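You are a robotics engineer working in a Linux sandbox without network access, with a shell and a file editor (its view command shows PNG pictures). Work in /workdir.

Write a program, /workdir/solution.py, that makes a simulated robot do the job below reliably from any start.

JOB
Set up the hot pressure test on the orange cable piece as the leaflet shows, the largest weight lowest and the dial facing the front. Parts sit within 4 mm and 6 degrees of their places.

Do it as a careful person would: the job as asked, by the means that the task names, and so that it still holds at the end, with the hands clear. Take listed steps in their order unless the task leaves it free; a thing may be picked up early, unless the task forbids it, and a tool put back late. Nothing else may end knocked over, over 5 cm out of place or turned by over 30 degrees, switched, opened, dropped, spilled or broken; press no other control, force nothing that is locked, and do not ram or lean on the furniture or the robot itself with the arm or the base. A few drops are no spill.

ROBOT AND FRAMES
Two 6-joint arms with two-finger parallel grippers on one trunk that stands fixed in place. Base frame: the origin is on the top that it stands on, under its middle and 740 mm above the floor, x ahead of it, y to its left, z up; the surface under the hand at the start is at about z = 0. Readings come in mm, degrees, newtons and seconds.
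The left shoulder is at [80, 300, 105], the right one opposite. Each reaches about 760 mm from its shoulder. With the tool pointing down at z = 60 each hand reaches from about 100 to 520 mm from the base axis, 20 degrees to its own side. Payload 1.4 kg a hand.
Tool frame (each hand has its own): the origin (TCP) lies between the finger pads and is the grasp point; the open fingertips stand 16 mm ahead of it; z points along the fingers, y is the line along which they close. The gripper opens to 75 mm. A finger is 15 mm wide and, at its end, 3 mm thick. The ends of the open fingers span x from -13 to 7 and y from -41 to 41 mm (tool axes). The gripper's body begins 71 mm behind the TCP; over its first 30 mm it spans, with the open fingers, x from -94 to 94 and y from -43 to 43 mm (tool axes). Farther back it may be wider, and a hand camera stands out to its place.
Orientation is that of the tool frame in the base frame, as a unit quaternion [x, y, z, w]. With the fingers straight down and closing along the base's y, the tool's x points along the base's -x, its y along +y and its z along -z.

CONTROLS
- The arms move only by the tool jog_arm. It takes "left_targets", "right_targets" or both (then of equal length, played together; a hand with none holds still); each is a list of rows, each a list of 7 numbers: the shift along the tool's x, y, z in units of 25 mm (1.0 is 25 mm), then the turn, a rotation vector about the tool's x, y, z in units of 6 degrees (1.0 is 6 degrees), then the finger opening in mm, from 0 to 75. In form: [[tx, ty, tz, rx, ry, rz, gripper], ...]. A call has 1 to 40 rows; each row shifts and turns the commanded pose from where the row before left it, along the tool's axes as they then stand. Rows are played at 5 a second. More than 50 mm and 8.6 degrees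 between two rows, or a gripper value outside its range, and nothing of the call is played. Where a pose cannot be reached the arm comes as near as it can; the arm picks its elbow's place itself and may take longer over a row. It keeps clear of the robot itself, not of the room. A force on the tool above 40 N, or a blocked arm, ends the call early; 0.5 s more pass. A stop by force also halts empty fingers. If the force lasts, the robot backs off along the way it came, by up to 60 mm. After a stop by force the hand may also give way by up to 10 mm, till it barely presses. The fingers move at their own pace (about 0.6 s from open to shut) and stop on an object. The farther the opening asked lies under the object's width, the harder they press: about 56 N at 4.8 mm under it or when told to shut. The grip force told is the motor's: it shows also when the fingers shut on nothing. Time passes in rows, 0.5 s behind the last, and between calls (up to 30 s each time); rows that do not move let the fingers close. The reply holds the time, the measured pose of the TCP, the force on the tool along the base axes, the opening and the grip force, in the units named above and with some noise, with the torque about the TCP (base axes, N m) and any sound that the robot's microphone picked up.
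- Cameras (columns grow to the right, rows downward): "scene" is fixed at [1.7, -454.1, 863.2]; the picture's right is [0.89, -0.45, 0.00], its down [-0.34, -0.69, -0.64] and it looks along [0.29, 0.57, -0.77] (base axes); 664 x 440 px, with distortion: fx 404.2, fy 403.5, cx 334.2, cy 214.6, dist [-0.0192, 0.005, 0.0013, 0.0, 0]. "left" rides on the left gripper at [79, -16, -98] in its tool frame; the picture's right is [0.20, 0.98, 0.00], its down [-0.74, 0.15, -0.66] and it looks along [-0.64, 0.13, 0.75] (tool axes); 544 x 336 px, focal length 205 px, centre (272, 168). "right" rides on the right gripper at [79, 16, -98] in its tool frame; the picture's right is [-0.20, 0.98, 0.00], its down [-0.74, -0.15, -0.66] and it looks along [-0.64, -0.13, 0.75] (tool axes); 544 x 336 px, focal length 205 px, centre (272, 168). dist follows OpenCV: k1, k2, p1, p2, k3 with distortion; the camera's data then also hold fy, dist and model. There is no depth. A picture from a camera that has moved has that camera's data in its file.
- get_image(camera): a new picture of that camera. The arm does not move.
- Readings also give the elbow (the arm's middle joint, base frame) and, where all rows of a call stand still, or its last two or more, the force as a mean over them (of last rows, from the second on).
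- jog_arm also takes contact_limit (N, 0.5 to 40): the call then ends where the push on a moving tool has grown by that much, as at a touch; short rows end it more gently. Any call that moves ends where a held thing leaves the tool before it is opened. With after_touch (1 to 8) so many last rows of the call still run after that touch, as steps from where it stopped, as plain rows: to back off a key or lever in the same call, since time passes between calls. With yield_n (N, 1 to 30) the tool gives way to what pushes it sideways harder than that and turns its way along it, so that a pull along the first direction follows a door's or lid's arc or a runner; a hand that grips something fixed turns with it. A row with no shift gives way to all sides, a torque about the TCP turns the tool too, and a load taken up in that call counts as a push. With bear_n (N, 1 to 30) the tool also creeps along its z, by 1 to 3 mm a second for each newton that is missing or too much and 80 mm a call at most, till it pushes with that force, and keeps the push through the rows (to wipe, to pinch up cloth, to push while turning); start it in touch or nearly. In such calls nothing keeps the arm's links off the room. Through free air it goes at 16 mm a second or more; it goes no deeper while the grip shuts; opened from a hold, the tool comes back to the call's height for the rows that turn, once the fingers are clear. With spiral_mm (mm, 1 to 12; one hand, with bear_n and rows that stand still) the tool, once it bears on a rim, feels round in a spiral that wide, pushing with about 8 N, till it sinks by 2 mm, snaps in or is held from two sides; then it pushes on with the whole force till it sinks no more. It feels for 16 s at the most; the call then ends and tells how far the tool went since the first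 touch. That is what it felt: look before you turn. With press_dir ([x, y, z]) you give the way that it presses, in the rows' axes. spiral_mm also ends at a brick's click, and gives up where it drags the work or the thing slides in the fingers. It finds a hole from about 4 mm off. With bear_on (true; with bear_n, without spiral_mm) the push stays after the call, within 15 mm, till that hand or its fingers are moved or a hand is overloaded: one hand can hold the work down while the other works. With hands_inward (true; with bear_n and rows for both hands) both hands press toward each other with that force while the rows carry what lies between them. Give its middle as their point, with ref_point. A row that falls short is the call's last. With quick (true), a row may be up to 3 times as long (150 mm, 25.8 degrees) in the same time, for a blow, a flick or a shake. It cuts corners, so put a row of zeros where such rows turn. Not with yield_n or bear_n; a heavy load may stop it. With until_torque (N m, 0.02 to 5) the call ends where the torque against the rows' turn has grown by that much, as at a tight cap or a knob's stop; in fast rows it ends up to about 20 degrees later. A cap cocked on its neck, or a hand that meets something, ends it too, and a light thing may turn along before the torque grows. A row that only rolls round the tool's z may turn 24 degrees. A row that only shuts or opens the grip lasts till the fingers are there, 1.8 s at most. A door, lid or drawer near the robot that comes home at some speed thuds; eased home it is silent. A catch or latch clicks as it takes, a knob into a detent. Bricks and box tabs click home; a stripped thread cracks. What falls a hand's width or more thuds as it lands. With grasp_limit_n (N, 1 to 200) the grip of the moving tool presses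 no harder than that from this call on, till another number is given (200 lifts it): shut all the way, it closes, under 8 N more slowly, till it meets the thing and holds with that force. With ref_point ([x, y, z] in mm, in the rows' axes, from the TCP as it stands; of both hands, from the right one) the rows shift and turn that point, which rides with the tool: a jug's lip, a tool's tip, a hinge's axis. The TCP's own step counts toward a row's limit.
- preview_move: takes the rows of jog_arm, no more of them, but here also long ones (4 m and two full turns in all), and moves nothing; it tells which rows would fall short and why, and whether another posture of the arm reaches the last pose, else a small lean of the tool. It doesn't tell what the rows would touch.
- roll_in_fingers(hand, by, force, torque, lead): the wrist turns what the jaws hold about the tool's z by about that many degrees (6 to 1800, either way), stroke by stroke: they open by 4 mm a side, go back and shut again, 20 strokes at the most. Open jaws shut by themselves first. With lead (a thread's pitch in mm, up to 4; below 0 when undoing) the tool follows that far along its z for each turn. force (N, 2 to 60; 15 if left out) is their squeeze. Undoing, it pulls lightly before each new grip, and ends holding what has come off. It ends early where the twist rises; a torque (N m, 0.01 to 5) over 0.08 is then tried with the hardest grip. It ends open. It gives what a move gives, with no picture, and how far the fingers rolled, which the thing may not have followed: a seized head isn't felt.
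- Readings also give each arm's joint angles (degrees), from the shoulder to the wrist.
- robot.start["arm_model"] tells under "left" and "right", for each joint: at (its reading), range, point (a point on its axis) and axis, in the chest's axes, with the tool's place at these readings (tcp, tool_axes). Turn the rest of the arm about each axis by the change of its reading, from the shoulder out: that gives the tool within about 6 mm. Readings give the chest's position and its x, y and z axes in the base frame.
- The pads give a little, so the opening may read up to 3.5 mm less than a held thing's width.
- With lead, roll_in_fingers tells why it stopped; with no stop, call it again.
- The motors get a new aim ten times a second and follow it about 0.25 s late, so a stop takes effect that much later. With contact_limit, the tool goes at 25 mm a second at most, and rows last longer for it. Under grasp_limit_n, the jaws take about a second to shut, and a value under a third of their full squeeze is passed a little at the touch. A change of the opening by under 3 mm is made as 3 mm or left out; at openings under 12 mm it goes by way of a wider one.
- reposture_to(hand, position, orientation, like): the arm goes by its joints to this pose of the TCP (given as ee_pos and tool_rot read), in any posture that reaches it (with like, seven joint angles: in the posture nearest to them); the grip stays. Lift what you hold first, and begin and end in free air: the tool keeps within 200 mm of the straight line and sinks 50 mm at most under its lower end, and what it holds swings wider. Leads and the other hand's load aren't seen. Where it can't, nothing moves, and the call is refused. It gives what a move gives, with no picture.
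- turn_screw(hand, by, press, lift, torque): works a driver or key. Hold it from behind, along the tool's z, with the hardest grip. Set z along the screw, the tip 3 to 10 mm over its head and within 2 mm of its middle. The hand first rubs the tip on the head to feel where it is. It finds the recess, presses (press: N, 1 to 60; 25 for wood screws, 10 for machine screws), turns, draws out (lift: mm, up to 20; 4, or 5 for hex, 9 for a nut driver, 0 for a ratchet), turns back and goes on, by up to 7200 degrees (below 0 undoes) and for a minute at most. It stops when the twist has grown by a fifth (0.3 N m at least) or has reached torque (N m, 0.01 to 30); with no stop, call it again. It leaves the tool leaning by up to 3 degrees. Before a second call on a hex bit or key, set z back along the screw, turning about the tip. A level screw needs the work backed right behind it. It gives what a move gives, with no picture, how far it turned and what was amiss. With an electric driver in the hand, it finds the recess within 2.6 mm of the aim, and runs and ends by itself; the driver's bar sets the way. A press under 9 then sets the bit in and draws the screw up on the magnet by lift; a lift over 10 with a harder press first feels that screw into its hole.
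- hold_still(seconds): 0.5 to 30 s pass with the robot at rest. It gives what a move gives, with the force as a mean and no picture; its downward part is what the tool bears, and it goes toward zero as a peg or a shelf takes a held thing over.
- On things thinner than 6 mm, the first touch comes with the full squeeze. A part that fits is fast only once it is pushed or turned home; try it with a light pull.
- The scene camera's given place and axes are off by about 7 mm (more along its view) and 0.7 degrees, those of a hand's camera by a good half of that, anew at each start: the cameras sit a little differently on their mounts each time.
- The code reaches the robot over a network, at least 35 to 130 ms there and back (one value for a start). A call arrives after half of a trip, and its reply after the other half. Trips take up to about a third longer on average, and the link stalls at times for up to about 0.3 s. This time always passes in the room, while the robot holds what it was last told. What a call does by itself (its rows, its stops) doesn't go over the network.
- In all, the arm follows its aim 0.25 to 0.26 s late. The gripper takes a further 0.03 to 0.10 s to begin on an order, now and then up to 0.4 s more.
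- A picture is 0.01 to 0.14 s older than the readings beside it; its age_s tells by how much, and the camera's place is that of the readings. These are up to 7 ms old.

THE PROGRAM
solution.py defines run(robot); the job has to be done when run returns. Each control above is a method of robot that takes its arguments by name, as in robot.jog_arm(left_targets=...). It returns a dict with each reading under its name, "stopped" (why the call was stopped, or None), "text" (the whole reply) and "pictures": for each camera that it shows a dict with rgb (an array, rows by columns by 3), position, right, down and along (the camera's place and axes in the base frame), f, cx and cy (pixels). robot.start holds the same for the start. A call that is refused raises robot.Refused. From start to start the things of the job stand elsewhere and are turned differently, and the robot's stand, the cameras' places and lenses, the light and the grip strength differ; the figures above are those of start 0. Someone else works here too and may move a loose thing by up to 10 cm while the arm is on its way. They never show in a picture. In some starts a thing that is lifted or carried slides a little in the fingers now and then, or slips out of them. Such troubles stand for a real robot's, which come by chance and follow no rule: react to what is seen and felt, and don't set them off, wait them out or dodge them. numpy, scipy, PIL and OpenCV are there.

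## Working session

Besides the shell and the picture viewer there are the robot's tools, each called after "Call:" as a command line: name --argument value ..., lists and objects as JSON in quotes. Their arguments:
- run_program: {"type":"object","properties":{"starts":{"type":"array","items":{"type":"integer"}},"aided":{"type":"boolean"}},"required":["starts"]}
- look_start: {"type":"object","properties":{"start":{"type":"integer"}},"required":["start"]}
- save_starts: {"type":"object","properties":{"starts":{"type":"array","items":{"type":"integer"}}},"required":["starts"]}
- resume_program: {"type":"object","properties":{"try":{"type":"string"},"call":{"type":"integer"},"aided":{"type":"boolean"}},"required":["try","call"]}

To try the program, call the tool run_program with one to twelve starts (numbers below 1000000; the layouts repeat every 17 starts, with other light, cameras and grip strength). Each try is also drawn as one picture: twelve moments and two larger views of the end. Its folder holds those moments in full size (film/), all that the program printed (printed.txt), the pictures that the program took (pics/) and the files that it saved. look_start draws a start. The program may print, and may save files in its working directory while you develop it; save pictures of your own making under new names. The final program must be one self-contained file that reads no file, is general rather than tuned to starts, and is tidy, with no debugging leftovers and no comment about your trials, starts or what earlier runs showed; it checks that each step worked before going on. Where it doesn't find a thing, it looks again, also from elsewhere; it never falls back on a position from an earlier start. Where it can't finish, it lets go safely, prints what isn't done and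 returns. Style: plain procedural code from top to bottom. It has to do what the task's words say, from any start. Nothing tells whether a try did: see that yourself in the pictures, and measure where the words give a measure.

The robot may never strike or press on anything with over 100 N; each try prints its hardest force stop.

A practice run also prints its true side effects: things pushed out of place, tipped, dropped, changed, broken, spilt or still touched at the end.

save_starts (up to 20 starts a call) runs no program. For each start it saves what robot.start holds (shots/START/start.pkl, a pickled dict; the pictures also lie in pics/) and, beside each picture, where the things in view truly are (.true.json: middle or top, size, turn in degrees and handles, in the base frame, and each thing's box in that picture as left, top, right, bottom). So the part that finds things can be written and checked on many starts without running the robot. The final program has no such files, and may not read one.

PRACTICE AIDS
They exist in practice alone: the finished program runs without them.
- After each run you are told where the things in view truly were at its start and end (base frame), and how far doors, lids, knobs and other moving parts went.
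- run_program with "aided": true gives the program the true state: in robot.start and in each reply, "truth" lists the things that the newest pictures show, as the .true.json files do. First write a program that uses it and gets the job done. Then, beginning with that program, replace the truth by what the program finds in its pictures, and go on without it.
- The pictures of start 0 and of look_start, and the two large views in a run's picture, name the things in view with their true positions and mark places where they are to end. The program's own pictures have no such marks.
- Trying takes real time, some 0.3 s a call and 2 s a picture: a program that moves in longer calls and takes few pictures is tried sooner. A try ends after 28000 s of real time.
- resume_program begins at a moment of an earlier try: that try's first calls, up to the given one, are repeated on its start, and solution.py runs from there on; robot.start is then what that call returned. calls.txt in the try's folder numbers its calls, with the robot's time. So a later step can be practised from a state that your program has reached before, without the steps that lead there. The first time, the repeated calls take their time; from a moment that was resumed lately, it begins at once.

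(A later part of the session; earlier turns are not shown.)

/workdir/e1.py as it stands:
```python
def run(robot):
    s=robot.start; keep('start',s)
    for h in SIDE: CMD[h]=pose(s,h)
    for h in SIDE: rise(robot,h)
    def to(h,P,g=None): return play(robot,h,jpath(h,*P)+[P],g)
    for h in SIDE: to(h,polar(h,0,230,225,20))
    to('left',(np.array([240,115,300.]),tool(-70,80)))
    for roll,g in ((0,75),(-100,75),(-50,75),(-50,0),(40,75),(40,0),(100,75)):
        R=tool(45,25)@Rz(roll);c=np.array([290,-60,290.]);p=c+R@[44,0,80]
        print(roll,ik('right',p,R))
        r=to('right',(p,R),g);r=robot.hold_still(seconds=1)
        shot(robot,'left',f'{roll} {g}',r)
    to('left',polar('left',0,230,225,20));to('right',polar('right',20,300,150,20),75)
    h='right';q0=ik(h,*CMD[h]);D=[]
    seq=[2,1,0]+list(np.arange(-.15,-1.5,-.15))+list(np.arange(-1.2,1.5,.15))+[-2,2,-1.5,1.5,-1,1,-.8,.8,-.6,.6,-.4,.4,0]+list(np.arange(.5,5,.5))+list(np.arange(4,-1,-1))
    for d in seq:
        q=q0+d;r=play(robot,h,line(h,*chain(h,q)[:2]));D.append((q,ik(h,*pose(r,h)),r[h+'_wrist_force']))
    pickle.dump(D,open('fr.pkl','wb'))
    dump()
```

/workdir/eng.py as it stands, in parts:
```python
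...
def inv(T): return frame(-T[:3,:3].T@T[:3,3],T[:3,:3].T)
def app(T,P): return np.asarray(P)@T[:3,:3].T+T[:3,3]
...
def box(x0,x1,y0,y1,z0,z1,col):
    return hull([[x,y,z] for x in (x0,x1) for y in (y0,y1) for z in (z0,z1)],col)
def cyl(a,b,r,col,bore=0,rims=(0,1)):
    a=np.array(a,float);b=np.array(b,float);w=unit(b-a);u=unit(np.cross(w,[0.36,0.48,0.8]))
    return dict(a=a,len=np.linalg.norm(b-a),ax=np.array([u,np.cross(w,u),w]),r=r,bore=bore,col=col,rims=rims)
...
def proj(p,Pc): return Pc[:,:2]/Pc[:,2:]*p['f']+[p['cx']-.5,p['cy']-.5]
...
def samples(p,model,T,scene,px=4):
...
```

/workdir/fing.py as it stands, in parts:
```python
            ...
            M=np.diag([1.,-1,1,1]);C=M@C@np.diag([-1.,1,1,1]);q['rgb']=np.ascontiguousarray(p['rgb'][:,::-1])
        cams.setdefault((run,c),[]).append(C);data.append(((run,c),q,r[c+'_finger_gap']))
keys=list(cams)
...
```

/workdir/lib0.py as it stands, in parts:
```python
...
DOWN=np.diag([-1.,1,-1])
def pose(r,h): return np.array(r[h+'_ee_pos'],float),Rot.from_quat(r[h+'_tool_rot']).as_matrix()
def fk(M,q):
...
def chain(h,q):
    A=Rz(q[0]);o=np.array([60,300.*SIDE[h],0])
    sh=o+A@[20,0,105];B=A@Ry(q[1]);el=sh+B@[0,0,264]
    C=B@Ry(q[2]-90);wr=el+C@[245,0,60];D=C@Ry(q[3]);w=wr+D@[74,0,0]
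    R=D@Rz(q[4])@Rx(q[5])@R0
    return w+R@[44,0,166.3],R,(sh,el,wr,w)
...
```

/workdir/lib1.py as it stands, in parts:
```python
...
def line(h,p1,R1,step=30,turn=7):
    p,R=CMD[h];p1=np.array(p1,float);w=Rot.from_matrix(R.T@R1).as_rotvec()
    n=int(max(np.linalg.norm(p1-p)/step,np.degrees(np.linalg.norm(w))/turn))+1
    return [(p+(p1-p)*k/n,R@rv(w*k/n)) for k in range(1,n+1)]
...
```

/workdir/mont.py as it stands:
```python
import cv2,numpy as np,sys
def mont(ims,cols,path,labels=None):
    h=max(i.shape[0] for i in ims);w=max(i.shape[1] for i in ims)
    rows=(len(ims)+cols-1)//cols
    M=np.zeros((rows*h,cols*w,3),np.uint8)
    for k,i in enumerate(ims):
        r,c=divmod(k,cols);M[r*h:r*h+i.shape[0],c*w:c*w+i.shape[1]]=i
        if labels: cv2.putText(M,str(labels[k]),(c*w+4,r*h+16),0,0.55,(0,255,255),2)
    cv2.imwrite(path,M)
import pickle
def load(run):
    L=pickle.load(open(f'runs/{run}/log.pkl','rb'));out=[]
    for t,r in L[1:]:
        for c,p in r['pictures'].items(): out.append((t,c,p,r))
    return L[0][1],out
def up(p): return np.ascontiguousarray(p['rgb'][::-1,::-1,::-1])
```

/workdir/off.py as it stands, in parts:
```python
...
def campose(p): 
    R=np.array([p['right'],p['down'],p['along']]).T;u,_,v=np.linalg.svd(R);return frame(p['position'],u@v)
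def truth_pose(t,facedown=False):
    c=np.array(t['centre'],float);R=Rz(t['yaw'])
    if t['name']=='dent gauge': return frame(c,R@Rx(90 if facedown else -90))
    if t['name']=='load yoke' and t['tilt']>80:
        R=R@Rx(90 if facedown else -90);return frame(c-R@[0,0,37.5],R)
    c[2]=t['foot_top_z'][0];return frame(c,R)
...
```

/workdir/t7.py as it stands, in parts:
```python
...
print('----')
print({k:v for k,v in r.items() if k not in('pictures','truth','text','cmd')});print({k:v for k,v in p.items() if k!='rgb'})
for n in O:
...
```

View /workdir/v/a.png

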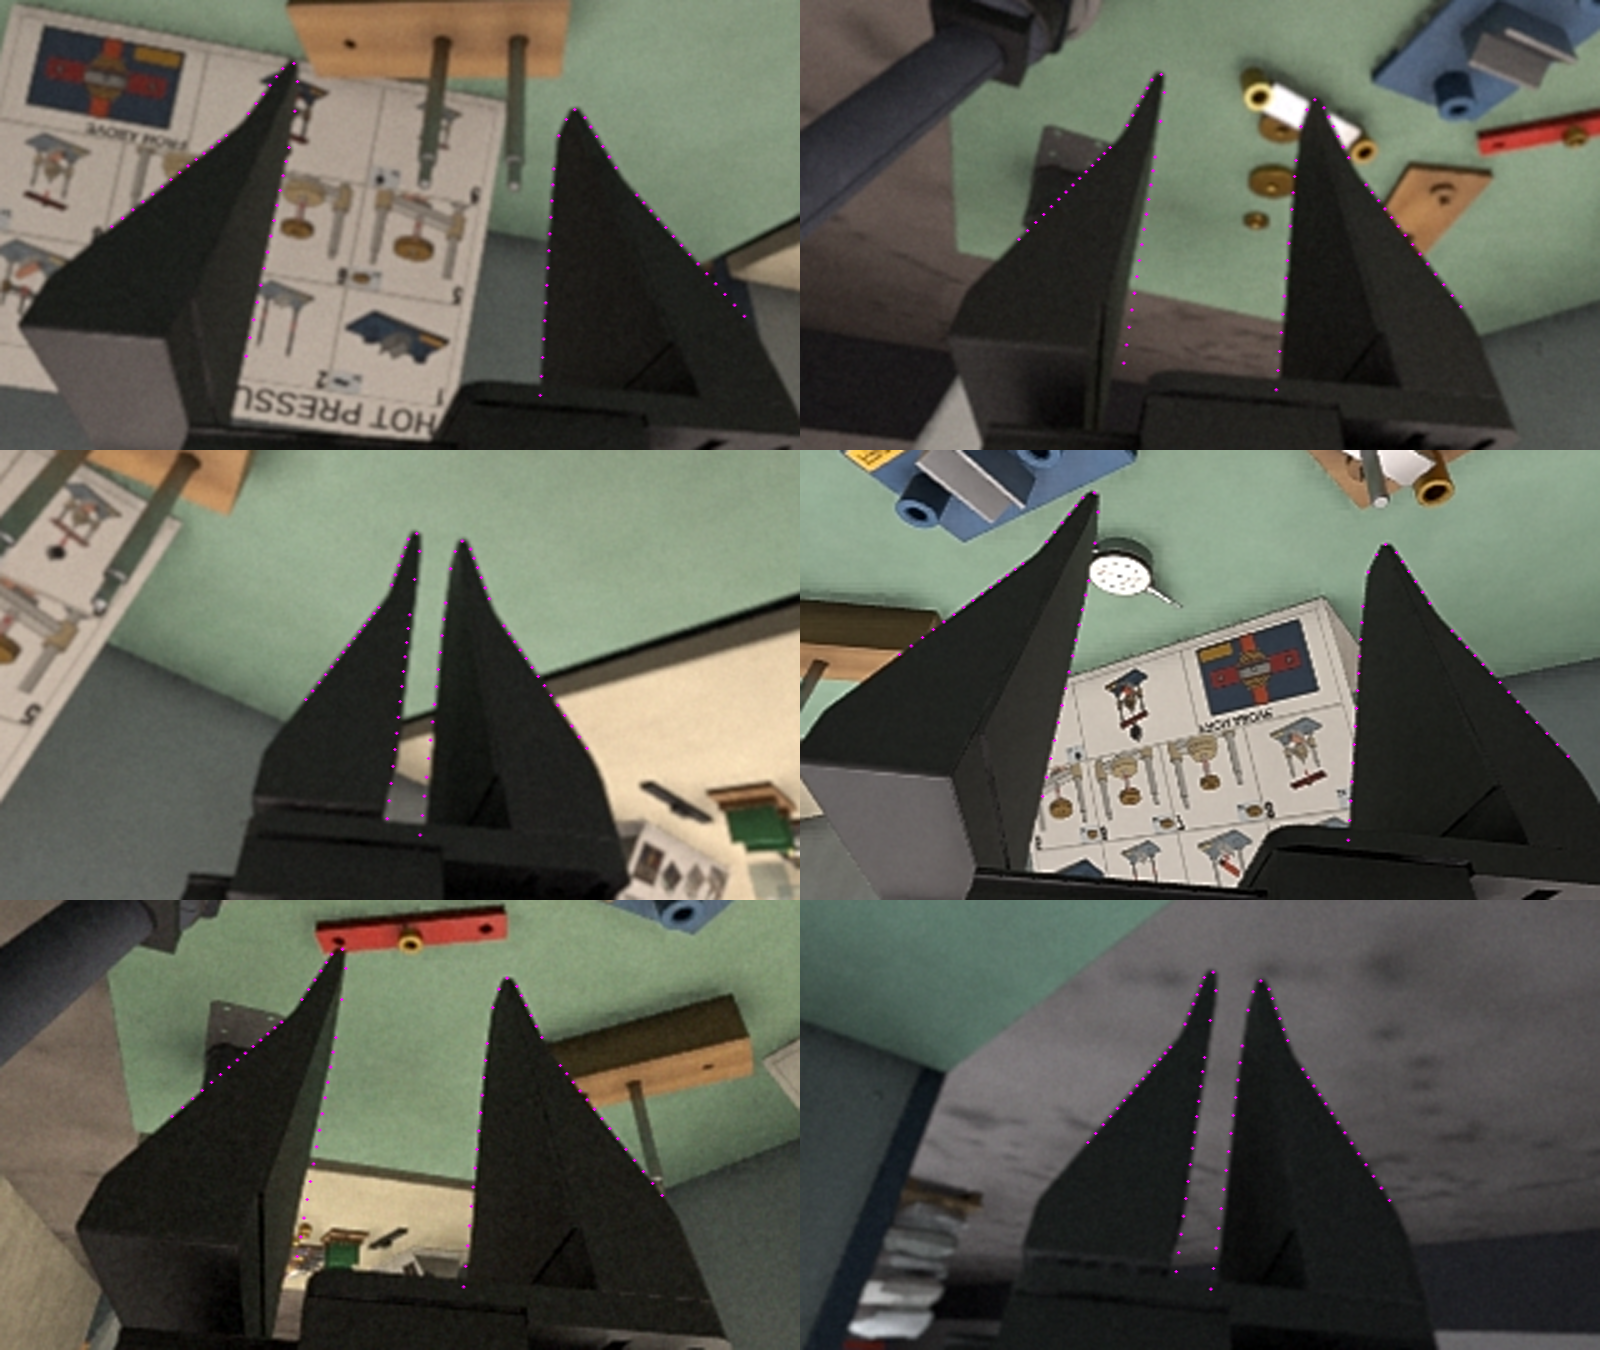

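```bash
cd /workdir
cat t5.py | head -30; cat > v1.py <<'E'
from off import *
import json
ims=[];lab=[]
for s in (1,2,3,4,5,6,11,13,14,15):
    st,L=load(f'008_start{s}');T={t['name']:t for t in st['truth']}
    for t,c,p,r in L:
        if t=='dent gauge':
            u=proj(p,app(inv(campose(p)),[T[t]['centre']]))[0].astype(int);im=cv2.copyMakeBorder(p['rgb'][...,::-1],70,70,70,70,0)[u[1]+15:u[1]+125,u[0]:u[0]+140]
            ims.append(cv2.resize(im[::-1,::-1],None,fx=2.2,fy=2.2,interpolation=cv2.INTER_CUBIC));lab.append(s)
mont(ims,5,'v/a.png',lab)
for s in range(17):
    T={}
    for c in ('scene','left','right'): T.update({t['name']:t for t in json.load(open(f'shots/{s}/pics/000_{c}.true.json'))['things']})
    B=inv(truth_pose(T['pressure rig base']));l=T['leaflet'];H=np.array(T['drilled plywood holder']['centre']);b=T['pressure rig base']['centre']
    print(s,app(B,l['centre'])[:2],(l['yaw']-T['pressure rig base']['yaw']+180)%360-180,'holder',H[:2],'base',b[:2],'rest',T.get('plywood yoke rest',{}).get('centre'))
E
python v1.py
```

```text
from off import *
s,D=load('005_start0');Cs,objs,masks,dim=pickle.load(open('c1.pkl','rb'))
exec(open('t4.py').read().split('for h in SIDE')[0].split("'rb'))\n")[1])
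def chain2(h,q,g):
    B0=frame([60,300.*SIDE[h],0])@nudge(g[:6]);T=B0@frame([0,0,0],Rz(q[0]))@frame([20,0,105],Ry(q[1]))@frame([0,0,264+g[6]],Ry(q[2]-90))@frame([245+g[7],0,60],Ry(q[3]))@frame([74+g[8],0,0],Rz(q[4])@Rx(q[5])@R0)@frame([44,0,166.3])
    return T
for h in SIDE:
    I=[i for i in range(35) if D[i][1]==h and i not in (21,28,29)]
    Qj=[joints(D[i][3],h) for i in I]
    mount=[inv(frame(*pose(D[i][3],h)))@campose(D[i][2]) for i in I]
    for k,i in enumerate(I):
        Tr=frame(*pose(D[i][3],h));Tt=Cs[i]@inv(mount[k]);print(i,Qj[k].round(),Tt[:3,3]-Tr[:3,3],np.degrees(Rot.from_matrix(Tt[:3,:3]@Tr[:3,:3].T).as_rotvec()))
    tau=np.array([lever(h,q) for q in Qj]);dq=np.array([ik(h,*D[i][3]['cmd'][h])-q for i,q in zip(I,Qj)])
    def err(x,mode):
        out=[]
        for k,i in enumerate(I):
            q=Qj[k]+x[:6];g=np.zeros(9)
            if 'c' in mode: q=q+x[12:18]*tau[k]
            if 'd' in mode: q=q+x[24:30]*np.tanh(dq[k]/.2)
            if 's' in mode: q=q+x[30:36]*(Qj[k]-np.mean(Qj,0))/57.3
            if 't' in mode: g[:3]=x[18:21]*5
            if 'r' in mode: g[3:6]=x[21:24]
            if 'l' in mode: g[6:9]=x[36:39]*3
            C=chain2(h,q,g)@mount[k]@nudge(x[6:12]);E=inv(C)@Cs[i]
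            out.append(np.r_[E[:3,3],np.degrees(Rot.from_matrix(E[:3,:3]).as_rotvec())])
        return np.array(out)
    for mode in ('t','ct','ctr','ctd','cts','ctl','ctrd'):
        r=least_squares(lambda x:np.r_[(err(x,mode)*[1,1,1,4,4,4]).ravel(),x*.2],np.zeros(42),loss='soft_l1',f_scale=1)
        e=err(r.x,mode);print(mode,'rms',e.std(0),'med',np.median(abs(e),0))
        if mode in('ct','ctrd'): print(r.x.reshape(7,6)[:5])
0 [-13. 369.] -2.0 holder [373. 396.] base [300.0, 80.0] rest [423.0, -215.0, 17.0]
1 [-104.  328.] 2.0 holder [431. 303.] base [300.0, 80.0] rest [428.0, -181.0, 17.0]
2 [-43. 361.] -1.0 holder [446. 278.] base [300.0, 80.0] rest [379.0, -225.0, 17.0]
3 [ 17. 310.] 1.0 holder [398. 308.] base [300.0, 30.0] rest [433.0, -256.0, 17.0]
4 [114. 373.] 4.0 holder [ 637. -151.] base [480.0, 0.0] rest [219.0, -121.0, 17.0]
5 [ 62. 337.] -8.0 holder [315.  -7.] base [200.0, -220.0] rest [302.0, -472.0, 17.0]Traceback (most recent call last):
  File "/workdir/v1.py", line 14, in <module>
    B=inv(truth_pose(T['pressure rig base']));l=T['leaflet'];H=np.array(T['drilled plywood holder']['centre']);b=T['pressure rig base']['centre']
                                                ~^^^^^^^^^^^
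KeyError: 'leaflet'
```

View /workdir/v/a.png

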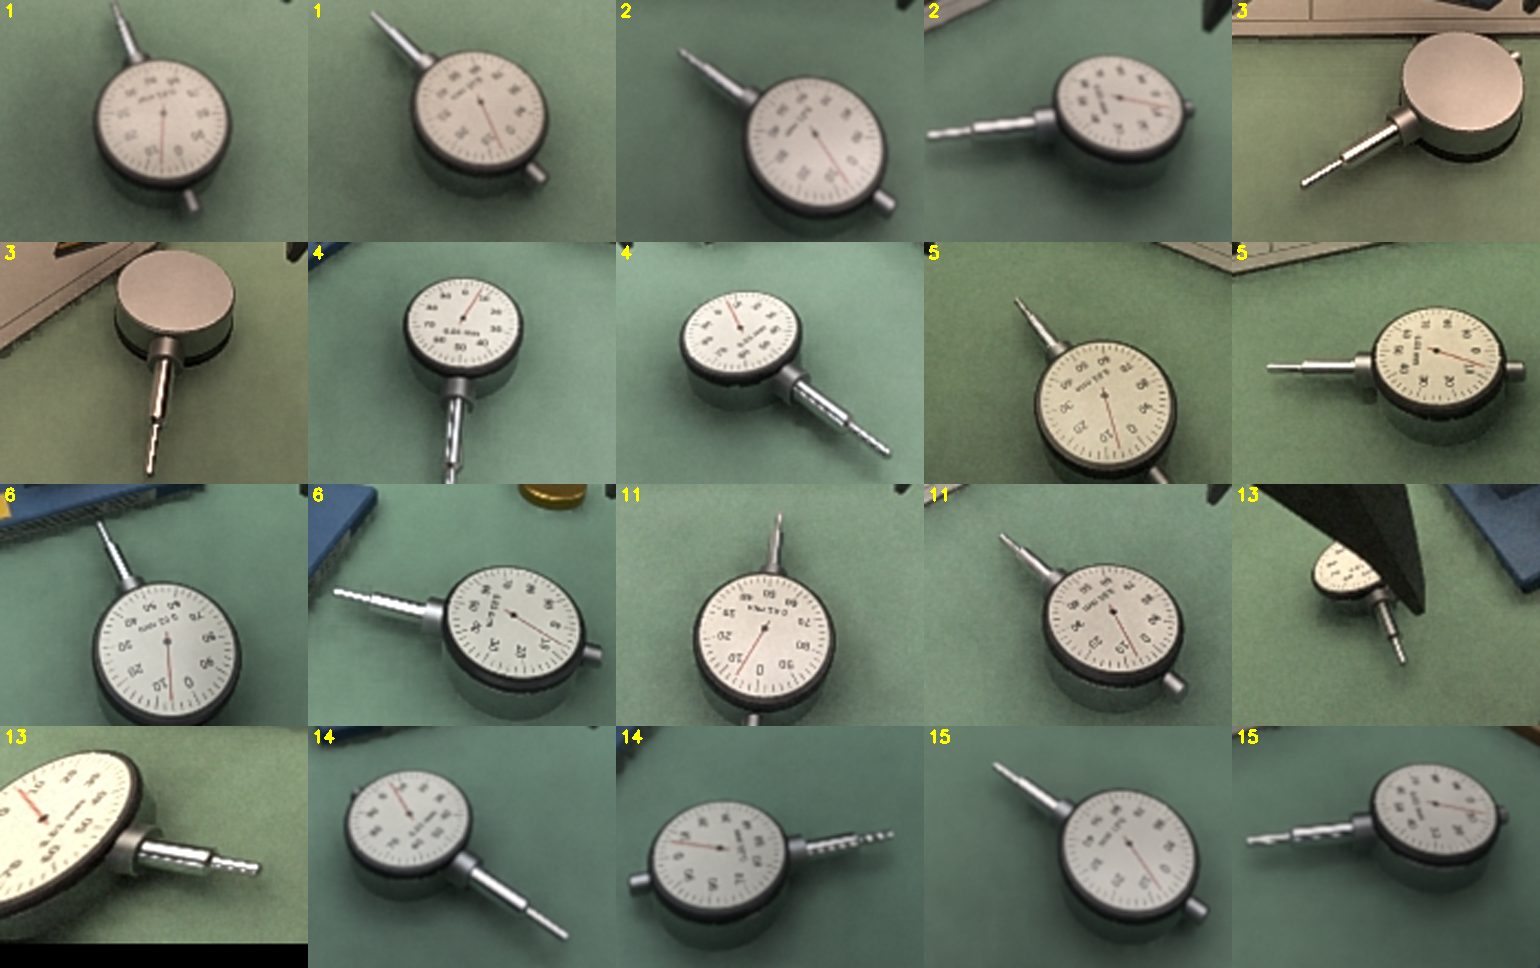

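```bash
cd /workdir && head -12 t4.py; python t5.py | grep -v '^[0-9]' | grep -A6 -E '^ct ' ; python - <<'E'
from off import *
Cs,objs,masks,dim=pickle.load(open('c1.pkl','rb'))
s,D=load('005_start0');O=dict(objs);ims=[]
for n,T in (('rest',O['plywood yoke rest']),):
    sc=[]
    for i in range(35):
        Pc=app(inv(Cs[i]),app(T,[[50,0,20]]));u=proj(D[i][2],Pc)[0]
        if Pc[0,2]>0 and 60<u[0]<480 and 30<u[1]<190: sc.append((Pc[0,2],i,u))
    for z,i,u in sorted(sc)[:4]:
        p=D[i][2];im=cv2.resize(p['rgb'][...,::-1],None,fx=4,fy=4,interpolation=cv2.INTER_CUBIC)
        M=[box(-115,115,-40,40,0,12,''),box(76,100,-30,30,12,24,'')]+[c for x in (-85,25) for c in (cyl([x,0,12],[x,0,20],13,''),cyl([x,0,20],[x,0,34],5,''))]
        Tc=inv(Cs[i])@T;S=samples(p,M,Tc,[(M,Tc,-.3)],3)
        for v in S['uv']: cv2.circle(im,tuple(((v+.5)*4).astype(int)),1,(255,0,255),-1)
        im=cv2.copyMakeBorder(im,400,400,400,400,0);u=(u*4).astype(int)+400
        ims.append(im[u[1]-220:u[1]+220,u[0]-380:u[0]+380][::-1,::-1])
mont(ims,2,'v/a.png')
E
```

```text
from off import *
s,D=load('005_start0');Cs,objs,masks,dim=pickle.load(open('c1.pkl','rb'))
def lever(h,q):
    # gravity torque per joint from point masses
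    p,R,(sh,el,wr,w)=chain(h,q);A=Rz(q[0]);Dm=A@Ry(q[1]+q[2]-90+q[3])
    ax=[np.array([0,0,1.]),A[:,1],A[:,1],A[:,1],Dm[:,2],R[:,2]];og=[sh,sh,el,wr,w,w]
    ms=[(1.3,(sh+el)/2,1),(1.0,(el+wr)/2,2),(.45,(wr+w)/2,3),(.4,w,4),(.7,w+R@[10,0,70],5)]
    return np.array([sum(m*np.cross((c-og[j])/1e3,[0,0,-9.81])@ax[j] for m,c,k in ms if k>=j) for j in range(6)])
for h in SIDE:
    I=[i for i in range(35) if D[i][1]==h and D[i][0]!='fing' or (i==34 and h=='left')]
    Q=[ik(h,*pose(D[i][3],h)) for i in I];Qj=[joints(D[i][3],h) for i in I]
    mount=[inv(frame(*pose(D[i][3],h)))@campose(D[i][2]) for i in I]
ct rms [0.78 1.78 1.11 0.18 0.35 0.33] med [0.41 1.06 0.41 0.15 0.23 0.28]
[[-0.17 -0.25  0.27  1.02  1.19  0.23]
 [ 0.35  2.5  -2.29  0.31  0.66 -1.33]
 [-0.    0.02 -0.03  0.96 -0.54 -0.06]
 [ 0.76 -0.44 -0.14  0.    0.    0.  ]
 [ 0.    0.    0.    0.    0.    0.  ]]
ctr rms [0.74 1.23 0.94 0.19 0.21 0.13] med [0.3  0.54 0.27 0.08 0.11 0.12]
--
ct rms [0.66 1.49 0.98 0.19 0.19 0.2 ] med [0.29 0.59 0.59 0.11 0.11 0.15]
[[-0.36 -1.51 -0.19  2.05  0.49 -2.35]
 [ 0.4   1.14  5.72  0.47  1.09 -1.89]
 [-0.    0.06  0.29 -0.12 -0.25 -0.06]
 [ 2.52  0.94 -0.36  0.    0.    0.  ]
 [ 0.    0.    0.    0.    0.    0.  ]]
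ctr rms [0.64 1.2  0.63 0.26 0.2  0.18] med [0.3  0.64 0.37 0.07 0.13 0.11]
```

View /workdir/v/a.png

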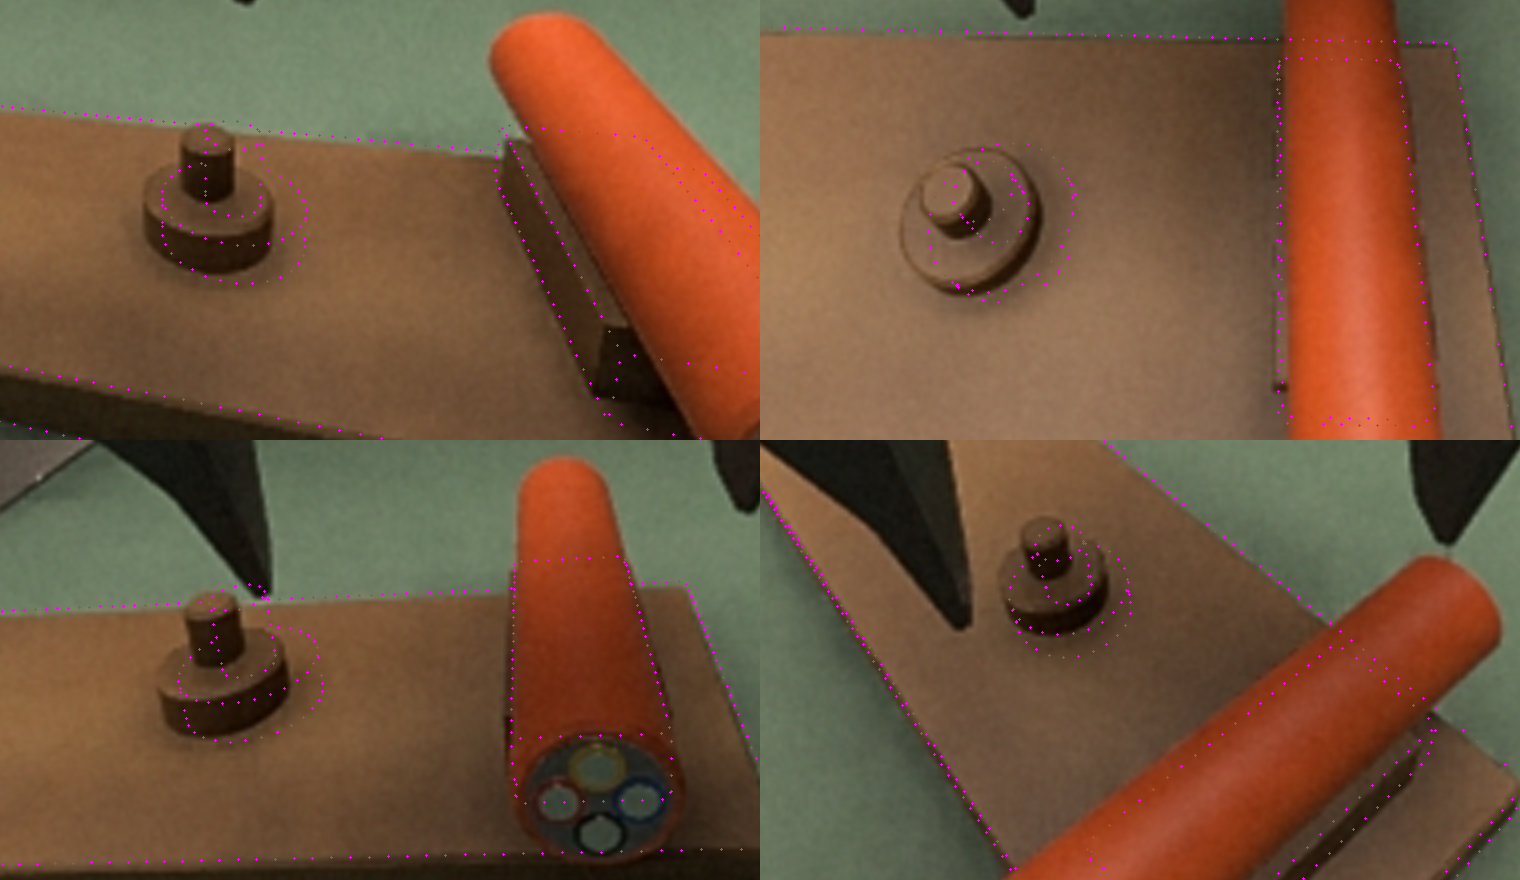

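```bash
mkdir -p /workdir/src && cd /workdir/src && cat > a_geom.py <<'E'
"""Set up the hot pressure test rig: rods, cable, yoke, three weights, bridge and dial gauge.

The wrist cameras fit the outlines of the parts. One Kalman filter holds the places of all things
together with the errors of both arms and cameras. Units are mm and degrees; poses are 4 x 4 matrices,
and most functions also take stacks of them.
"""
import cv2
import numpy as np
from scipy.ndimage import distance_transform_edt, map_coordinates
from scipy.spatial import ConvexHull
from scipy.spatial.transform import Rotation


# ---------------------------------------------------------------- poses

def unit(v):
    return v / (np.linalg.norm(v, axis=-1, keepdims=True) + 1e-12)


def frame(position, rotation=np.eye(3)):
    position = np.asarray(position, float)
    pose = np.zeros(np.broadcast_shapes(position.shape[:-1], rotation.shape[:-2]) + (4, 4))
    pose[..., :3, :3], pose[..., :3, 3], pose[..., 3, 3] = rotation, position, 1
    return pose


def shift(x=0, y=0, z=0):
    return frame(np.stack(np.broadcast_arrays(x, y, z), -1))


def turn(axis, degrees):
    angle = np.radians(degrees)
    i, j = {'x': (1, 2), 'y': (2, 0), 'z': (0, 1)}[axis]
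    pose = np.tile(np.eye(4), np.shape(angle) + (1, 1))
    pose[..., i, i] = pose[..., j, j] = np.cos(angle)
    pose[..., j, i], pose[..., i, j] = np.sin(angle), -np.sin(angle)
    return pose


def inverse(pose):
    back = np.swapaxes(pose[..., :3, :3], -1, -2)
    return frame(-(back @ pose[..., :3, 3:])[..., 0], back)


def carry(pose, points):
    return np.asarray(points) @ np.swapaxes(pose[..., :3, :3], -1, -2) + pose[..., None, :3, 3]


def moved(pose, step):
    """The pose shifted by step[:3] and turned by step[3:] about its own origin, in its parent's axes."""
    step = np.asarray(step, float)
    spin = Rotation.from_rotvec(np.radians(step[..., 3:]).reshape(-1, 3)).as_matrix()
    return frame(pose[..., :3, 3] + step[..., :3], spin.reshape(step.shape[:-1] + (3, 3)) @ pose[..., :3, :3])


def step_between(start, end):
    spin = end[..., :3, :3] @ np.swapaxes(start[..., :3, :3], -1, -2)
    angles = np.degrees(Rotation.from_matrix(spin.reshape(-1, 3, 3)).as_rotvec())
    return np.concatenate([end[..., :3, 3] - start[..., :3, 3], angles.reshape(spin.shape[:-1])], -1)


def nudge(step):
    return moved(np.eye(4), step)


def straight(start, end, pace=12, spin=4):
    """Poses on the straight way from start (left out) to end."""
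    step = step_between(start, end)
    count = int(max(np.linalg.norm(step[:3]) / pace, np.linalg.norm(step[3:]) / spin)) + 1
    return moved(start, np.outer(np.arange(1, count + 1) / count, step))


# ---------------------------------------------------------------- shapes

TABLE, BLUE, RED, ORANGE, BRASS, WOOD, STEEL, PALE, DARK, MIRROR, ROBOT = range(11)
BOX_EDGES = [(0, 1), (2, 3), (4, 5), (6, 7), (0, 2), (1, 3), (4, 6), (5, 7), (0, 4), (1, 5), (2, 6), (3, 7)]


def hull(corners, colour, edges=()):
    corners = np.array(corners, float)
    return dict(planes=np.unique(ConvexHull(corners).equations.round(6), axis=0), corners=corners, colour=colour,
                lines=[corners[list(edge)] for edge in edges])


def box(xs, ys, zs, colour):
    return hull([[x, y, z] for x in xs for y in ys for z in zs], colour, BOX_EDGES)


def cylinder(start, end, radius, colour, bore=0, rims=(0, 1)):
    start, end = np.array(start, float), np.array(end, float)
    w = unit(end - start)
    u = unit(np.cross(w, [0.36, 0.48, 0.8]))
    axes = np.array([u, np.cross(w, u), w])
    angles = np.arange(12) * np.pi / 6
    ring = radius * np.c_[np.cos(angles), np.sin(angles)] @ axes[:2]
    return dict(start=start, length=np.linalg.norm(end - start), axes=axes, radius=radius, bore=bore, rims=rims,
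                colour=colour, corners=np.vstack([start + ring, end + ring]))


def post(x, low, high, radius, colour, bore=0, rims=(0, 1)):
    return cylinder([x, 0, low], [x, 0, high], radius, colour, bore, rims)


def vee_half(side):
    section = ((0, 12), (16, 12), (16, 43), (13, 43), (0, 30))
    edges = [(2, 3), (4, 5), (6, 7), (2, 4), (3, 5), (6, 8), (7, 9)]
    return hull([[side * x, y, z] for x, z in section for y in (-28, 28)], STEEL, edges)


ROD = [post(0, 0, 137, 6, STEEL), post(0, 137, 153, 4, STEEL, rims=(1,))]
SHAPES = {
    'base': [box((-85, 85), (-50, 50), (2.5, 12), BLUE), vee_half(-1), vee_half(1),
             post(-55, 12, 42, 13, BLUE, 6.5), post(55, 12, 42, 13, BLUE, 6.5)],
    'holder': [box((-90, 90), (-35, 35), (0, 48), WOOD)],
    'rest': [box((-115, 115), (-40, 40), (0, 12), WOOD)],
    'bridge': [box((-70, 70), (-12, 12), (0, 12), RED), post(0, 12, 22, 8.5, BRASS, 5),
               post(-55, 11.9, 12.1, 5.2, MIRROR, rims=(1,)), post(55, 11.9, 12.1, 5.2, MIRROR, rims=(1,))],
    'cable': [cylinder([-50, 0, 0], [50, 0, 0], 11, ORANGE), cylinder([-50.1, 0, 0], [50.1, 0, 0], 9.5, STEEL)],
    'yoke': [post(-55, 0, 34, 11, BRASS, 6.5), post(55, 0, 34, 11, BRASS, 6.5),
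             box((-47, 47), (-12, 12), (12, 24), STEEL), post(0, 24, 75, 5, STEEL),
             box((-16, 16), (-0.5, 0.5), (1, 12), STEEL)],
    'large weight': [post(0, 0, 12, 26, BRASS, 5.8)],
    'medium weight': [post(0, 0, 9.5, 21, BRASS, 5.8)],
    'small weight': [post(0, 0, 8, 16, BRASS, 5.8)],
    'gauge': [cylinder([0, -10, 21], [0, -5, 21], 26.5, DARK), cylinder([0, -10.1, 21], [0, -9, 21], 24, PALE),
              cylinder([0, -5, 21], [0, 9.9, 21], 25.4, MIRROR, rims=()),
              cylinder([0, 9.8, 21], [0, 10, 21], 25.5, PALE, rims=(1,)),
              post(0, -14, -4, 7, STEEL), post(0, -37, -14, 4, STEEL), post(0, -54, -37, 1.75, STEEL),
              post(0, 46, 54, 3.5, STEEL)],
    'outer rod': ROD,
    'inner rod': ROD,
}
NAMES = list(SHAPES)
RODS = ('outer rod', 'inner rod')
WEIGHTS = ('large weight', 'medium weight', 'small weight')

# One finger in sections along the tool's z: z, far x, near x and thickness.
FINGER = np.array([[16.5, -7, 6.5, 2.5], [-10.7, -20, 6.5, 7.2], [-47, -56, 6.5, 22.5], [-66, -94, 6.5, 26]])
HAND_BODY = [box((-90, 10), (-62, 62), (-96, -62), ROBOT), post(-44, -190, -96, 32, ROBOT)]
FRAMEWORK = [post(-20, 0, 900, 30, ROBOT), box((-75, 35), (-55, 55), (0, 6), ROBOT)] + [
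    cylinder([60, y, 0], [60, y, top], radius, ROBOT) for y in (-300, 300) for radius, top in ((62, 60), (55, 145))]


def hand_shape(gap):
    return HAND_BODY + [
        hull([[x, side * (gap / 2 + y), z] for z, far, near, thick in FINGER[k:k + 2]
              for x in (far, near) for y in (0, thick)], ROBOT) for side in (-1, 1) for k in range(3)]


def distance(solid, points):
    """Roughly how far the points lie outside the solid; below 0 inside."""
    if 'planes' in solid:
        return (points @ solid['planes'][:, :3].T + solid['planes'][:, 3]).max(-1)
    local = (points - solid['start']) @ solid['axes'].T
    return np.maximum(np.hypot(local[..., 0], local[..., 1]) - solid['radius'],
                      np.abs(local[..., 2] - solid['length'] / 2) - solid['length'] / 2)


def entry(solid, eye, rays, grow):
    """The t at which eye + t * ray enters the solid, or infinity."""
    with np.errstate(all='ignore'):
        if 'planes' in solid:
            planes = solid['planes']
            slope = rays @ planes[:, :3].T
            t = (grow - planes[:, :3] @ eye - planes[:, 3]) / slope
            near, far = np.where(slope < 0, t, -np.inf).max(1), np.where(slope >= 0, t, np.inf).min(1)
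        else:
            e, d = solid['axes'] @ (eye - solid['start']), rays @ solid['axes'].T
            a, b = d[:, 0] ** 2 + d[:, 1] ** 2, d[:, :2] @ e[:2]
            root = np.sqrt(b * b - a * (e[:2] @ e[:2] - (solid['radius'] + grow) ** 2))
            foot, top = (-grow - e[2]) / d[:, 2], (solid['length'] + grow - e[2]) / d[:, 2]
            near = np.maximum((-b - root) / a, np.minimum(foot, top))
            far = np.minimum((root - b) / a, np.maximum(foot, top))
        return np.where((near < far) & (near > 0), near, np.inf)


def outline(shape, eye, spacing):
    """Points on the edges, rims and flanks of a shape as seen from eye, with their directions."""
    points, directions = [], []
    for solid in shape:
        lines = list(solid.get('lines', ()))
        if solid.get('rims'):
            u, v, w = solid['axes']
            for radius in filter(None, (solid['radius'], solid['bore'])):
                angles = np.linspace(0, 2 * np.pi, max(int(6.3 * radius / spacing), 10), endpoint=False)[:, None]
                for rim in solid['rims']:
                    points.append(solid['start'] + rim * solid['length'] * w
                                  + radius * (np.cos(angles) * u + np.sin(angles) * v))
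                    directions.append(np.cos(angles) * v - np.sin(angles) * u)
            x, y, _ = solid['axes'] @ (eye - solid['start'])
            for side in (-1, 1):
                angle = np.arctan2(y, x) + side * np.arccos(min(solid['radius'] / (np.hypot(x, y) + 1e-9), 1))
                foot = solid['start'] + solid['radius'] * (np.cos(angle) * u + np.sin(angle) * v)
                lines.append((foot, foot + solid['length'] * w))
        for a, b in lines:
            count = int(np.linalg.norm(b - a) / spacing + 0.5)
            points.append(a + np.outer((np.arange(count) + 0.5) / max(count, 1), b - a))
            directions.append(np.tile(unit(b - a), (count, 1)))
    return np.vstack(points), np.vstack(directions)


def corners(shape):
    return np.vstack([solid['corners'] for solid in shape])


# ---------------------------------------------------------------- the arms

SIDE = {'left': 1, 'right': -1}
LOWEST = np.array([-148, -88, 2, -88, -88, -118.])
HIGHEST = np.array([148, 118, 175, 88, 88, 118.])
FLANGE = turn('y', 90) @ shift(44, 0, 166.3)
DOWN = turn('y', 180)


def arm_foot(hand):
    return shift(60, 300 * SIDE[hand])


def links(q):
    """Frames of shoulder, elbow, wrist, hand and tool over the arm's foot, for joint angles q."""
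    shoulder = turn('z', q[..., 0]) @ shift(20, 0, 105) @ turn('y', q[..., 1])
    elbow = shoulder @ shift(z=264) @ turn('y', q[..., 2] - 90)
    wrist = elbow @ shift(245, 0, 60) @ turn('y', q[..., 3])
    hand = wrist @ shift(74) @ turn('z', q[..., 4])
    return shoulder, elbow, wrist, hand, hand @ turn('x', q[..., 5]) @ FLANGE


def joint_angles(tool):
    """Joint angles for a tool pose over the arm's foot; NaN where it is out of reach."""
    hand = tool @ inverse(FLANGE)
    x, y, z = np.moveaxis(hand[..., :3, 3], -1, 0)
    swing = np.degrees(np.arctan2(y, x))
    local = turn('z', -swing) @ hand
    yaw = np.degrees(np.arcsin(np.clip(local[..., 1, 0], -1, 1)))
    pitch = np.arctan2(-local[..., 2, 0], local[..., 0, 0])
    roll = np.degrees(np.arctan2(-local[..., 1, 2], local[..., 1, 1]))
    out, up = np.hypot(x, y) - 20 - 74 * np.cos(pitch), z - 105 + 74 * np.sin(pitch)
    upper, lower = 264, np.hypot(245, 60)
    with np.errstate(invalid='ignore'):
        bend = np.arccos((out ** 2 + up ** 2 - upper ** 2 - lower ** 2) / (2 * upper * lower))
    lift = np.degrees(np.arctan2(out, up) - np.arctan2(lower * np.sin(bend), upper + lower * np.cos(bend)))
    elbow = np.degrees(bend + np.arctan2(60, 245))
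    return np.stack([swing, lift, elbow, np.degrees(pitch) + 90 - lift - elbow, yaw, roll], -1)


def joint_room(q):
    return np.nan_to_num(np.minimum(q - LOWEST, HIGHEST - q).min(-1), nan=-99)


def gravity_torques(q):
    frames = links(q)
    at = [f[..., :3, 3] for f in frames]
    masses = [(1.3, (at[0] + at[1]) / 2), (1.0, (at[1] + at[2]) / 2), (0.45, (at[2] + at[3]) / 2),
              (1.1, 0.72 * at[3] + 0.28 * at[4])]
    torques = np.zeros(np.shape(q))
    for k, axis in enumerate((1, 1, 1, 2)):
        moment = sum(mass * (centre - at[k]) for mass, centre in masses[k:]) * 9.81e-3
        torques[..., k + 1] = moment[..., 0] * frames[k][..., 1, axis] - moment[..., 1] * frames[k][..., 0, axis]
    return torques


# ---------------------------------------------------------------- the filter

# Each arm's errors: foot, joint zeros, sag per N m, what wanders with the posture, and the camera's seat.
FOOT, ZERO, SAG, WANDER, SEAT = (slice(k, k + 6) for k in range(0, 30, 6))
ARM_SPREAD = np.array([7, 7, 4, .7, .7, .7] + [1.5] * 6 + [0, .15, .25, .5, .5, 0]
                      + [.7, .7, .7, .17, .17, .17] + [3, 3, 5, .3, .3, .3])
SLOT = {'left': slice(0, 30), 'right': slice(30, 60)}
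SLOT.update({name: slice(60 + 6 * k, 66 + 6 * k) for k, name in enumerate(NAMES)})
MEAN = np.zeros(60 + 6 * len(NAMES))
COVARIANCE = np.diag(np.r_[ARM_SPREAD, ARM_SPREAD, np.zeros(6 * len(NAMES))] ** 2)
ARMS = {}
THINGS = {}


def true_tool(hand, q, state=MEAN):
    errors = state[..., SLOT[hand]]
    bent = q + errors[..., ZERO] + errors[..., SAG] * gravity_torques(q)
    return arm_foot(hand) @ nudge(errors[..., FOOT]) @ links(bent)[-1] @ nudge(errors[..., WANDER])


def angles_for(hand, tool):
    """The joint readings at which the tool truly has this pose."""
    errors = MEAN[SLOT[hand]]
    q = joint_angles(inverse(arm_foot(hand) @ nudge(errors[FOOT])) @ tool @ inverse(nudge(errors[WANDER])))
    q = q - errors[ZERO]
    return q - errors[SAG] * gravity_torques(q - errors[SAG] * gravity_torques(q))


def pose_of(name, state=MEAN):
    """Where a hand or a thing is. Each thing is kept relative to what bears it."""
    if name is None:
        return np.eye(4)
    if name in ARMS:
        return true_tool(name, ARMS[name]['q'], state)
    thing = THINGS[name]
    return pose_of(thing['on'], state) @ moved(thing['pose'], state[..., SLOT[name]])


def camera_seat(hand, state=MEAN):
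    return ARMS[hand]['seat'] @ nudge(state[..., SLOT[hand]][..., SEAT])


def camera_of(hand, state=MEAN):
    return pose_of(hand, state) @ camera_seat(hand, state)


def put(name, on, pose, spread):
    """Start anew with a thing at this pose on its bearer, with this uncertainty."""
    THINGS.setdefault(name, {}).update(on=on, pose=pose, lost=False)
    MEAN[SLOT[name]] = COVARIANCE[SLOT[name]] = COVARIANCE[:, SLOT[name]] = 0
    loosen(name, spread)


def loosen(name, spread):
    COVARIANCE[SLOT[name], SLOT[name]] += np.diag(np.square(spread, dtype=float))


def linearised(pose_function):
    """A pose as the filter expects it, and how it changes with each entry of the state."""
    poses = pose_function(MEAN + np.vstack([np.zeros(len(MEAN)), 0.01 * np.eye(len(MEAN))]))
    return poses[0], step_between(poses[0], poses[1:]).T / 0.01


def absorb(slopes, information, pull, floor):
    """Kalman update by a measured pose, trusted no further than the spread floor."""
    cap = np.linalg.inv(np.eye(6) + information @ floor)
    information, pull = cap @ information, cap @ pull
    cross = COVARIANCE @ slopes.T
    gain = cross @ np.linalg.inv(np.eye(6) + information @ slopes @ cross)
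    MEAN[:] += gain @ pull
    COVARIANCE[:] -= gain @ information @ cross.T
    COVARIANCE[:] = (COVARIANCE + COVARIANCE.T) / 2


def take_readings(reply):
    """Note both arms' readings. What was learnt in one posture fades with the way gone since."""
    for hand, arm in ARMS.items():
        tool = frame(reply[hand + '_ee_pos'], Rotation.from_quat(reply[hand + '_tool_rot']).as_matrix())
        q = joint_angles(inverse(arm_foot(hand)) @ tool)
        keep = np.exp(-np.linalg.norm(q - arm.get('q', q)) / 90)
        index = np.arange(len(MEAN))[SLOT[hand]][WANDER]
        MEAN[index] *= keep
        COVARIANCE[index] *= keep
        COVARIANCE[:, index] *= keep
        COVARIANCE[index, index] += (1 - keep ** 2) * ARM_SPREAD[WANDER] ** 2
        arm.update(q=q, reading=tool, gap=reply[hand + '_finger_gap'], force=np.array(reply[hand + '_wrist_force']))


def set_up(start):
    ARMS.update(left={}, right={})
    take_readings(start)
    for hand, arm in ARMS.items():
        picture = start['pictures'][hand]
        axes = Rotation.from_matrix(np.array([picture['right'], picture['down'], picture['along']]).T).as_matrix()
        arm.update(seat=inverse(arm['reading']) @ frame(picture['position'], axes), command=arm['reading'],
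                   opening=75, lens=(picture['f'], picture['cx'] - 0.5, picture['cy'] - 0.5))


def arm_shape(hand):
    """The links of an arm as it stands, in the base frame."""
    at = [(arm_foot(hand) @ f)[:3, 3] for f in links(ARMS[hand]['q'])[:4]] + [camera_of(hand)[:3, 3]]
    return [cylinder(a - 25 * unit(b - a), b + 25 * unit(b - a), radius, ROBOT)
            for a, b, radius in zip(at, at[1:], (50, 50, 42, 25))]
E
cd /workdir && cat > t8.py <<'E'
import sys;sys.path.insert(0,'src')
from a_geom import *
import lib0,pickle,matplotlib
E
python - <<'E'
import sys;sys.path.insert(0,'/workdir/src');sys.path.insert(0,'/workdir')
from a_geom import *
import lib0
q=np.array([[10,20,80,50,30,-40.],[-70,5,100,20,-50,100]])
T=arm_foot('left')@links(q)[-1];print(T[1],lib0.chain('left',q[1])[:2]);print(joint_angles(links(q)[-1]),gravity_torques(q))
E
cat > v1.py <<'E'
from off import *
import glob
Cs,objs,masks,dim=pickle.load(open('c1.pkl','rb'))
# hue/sat scatter of all survey pictures, one panel per start
ims=[]
for run in sorted(glob.glob('runs/008_*')):
    st,L=load(run[5:]);H=np.zeros((100,360))
    for t,c,p,r in L:
        if c=='scene': continue
        hsv=cv2.cvtColor(cv2.GaussianBlur(p['rgb'].astype(np.float32),(0,0),.7)[:150]/255,cv2.COLOR_RGB2HSV).reshape(-1,3);hsv=hsv[hsv[:,2]>.12]
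        H+=np.histogram2d(1-hsv[:,1],(hsv[:,0]+30)%360,(100,360),((0,1),(0,360)))[0]
    im=cv2.applyColorMap(np.clip(np.log1p(H[:,:280])*35,0,255).astype(np.uint8),cv2.COLORMAP_INFERNO);im=cv2.resize(im,None,fx=2.6,fy=2.6,interpolation=0)
    for h in range(0,250,30): cv2.line(im,(int((h+30)*2.6),0),(int((h+30)*2.6),260),(90,90,90),1)
    ims.append(im)
mont(ims,2,'v/a.png')
E
python v1.py
```

```text
[[   0.84    0.05   -0.54  128.9 ]
 [  -0.46   -0.47   -0.76 -180.35]
 [  -0.29    0.88   -0.37  246.  ]
 [   0.      0.      0.      1.  ]] (array([ 128.9 , -180.35,  246.  ]), array([[ 0.84,  0.05, -0.54],
       [-0.46, -0.47, -0.76],
       [-0.29,  0.88, -0.37]]))
[[ 10.  20.  80.  50.  30. -40.]
 [-70.   5. 100.  20. -50. 100.]] [[ 0.    8.53  5.69  0.63 -0.15  0.  ]
 [ 0.    6.94  6.22  1.15  0.17  0.  ]]
```

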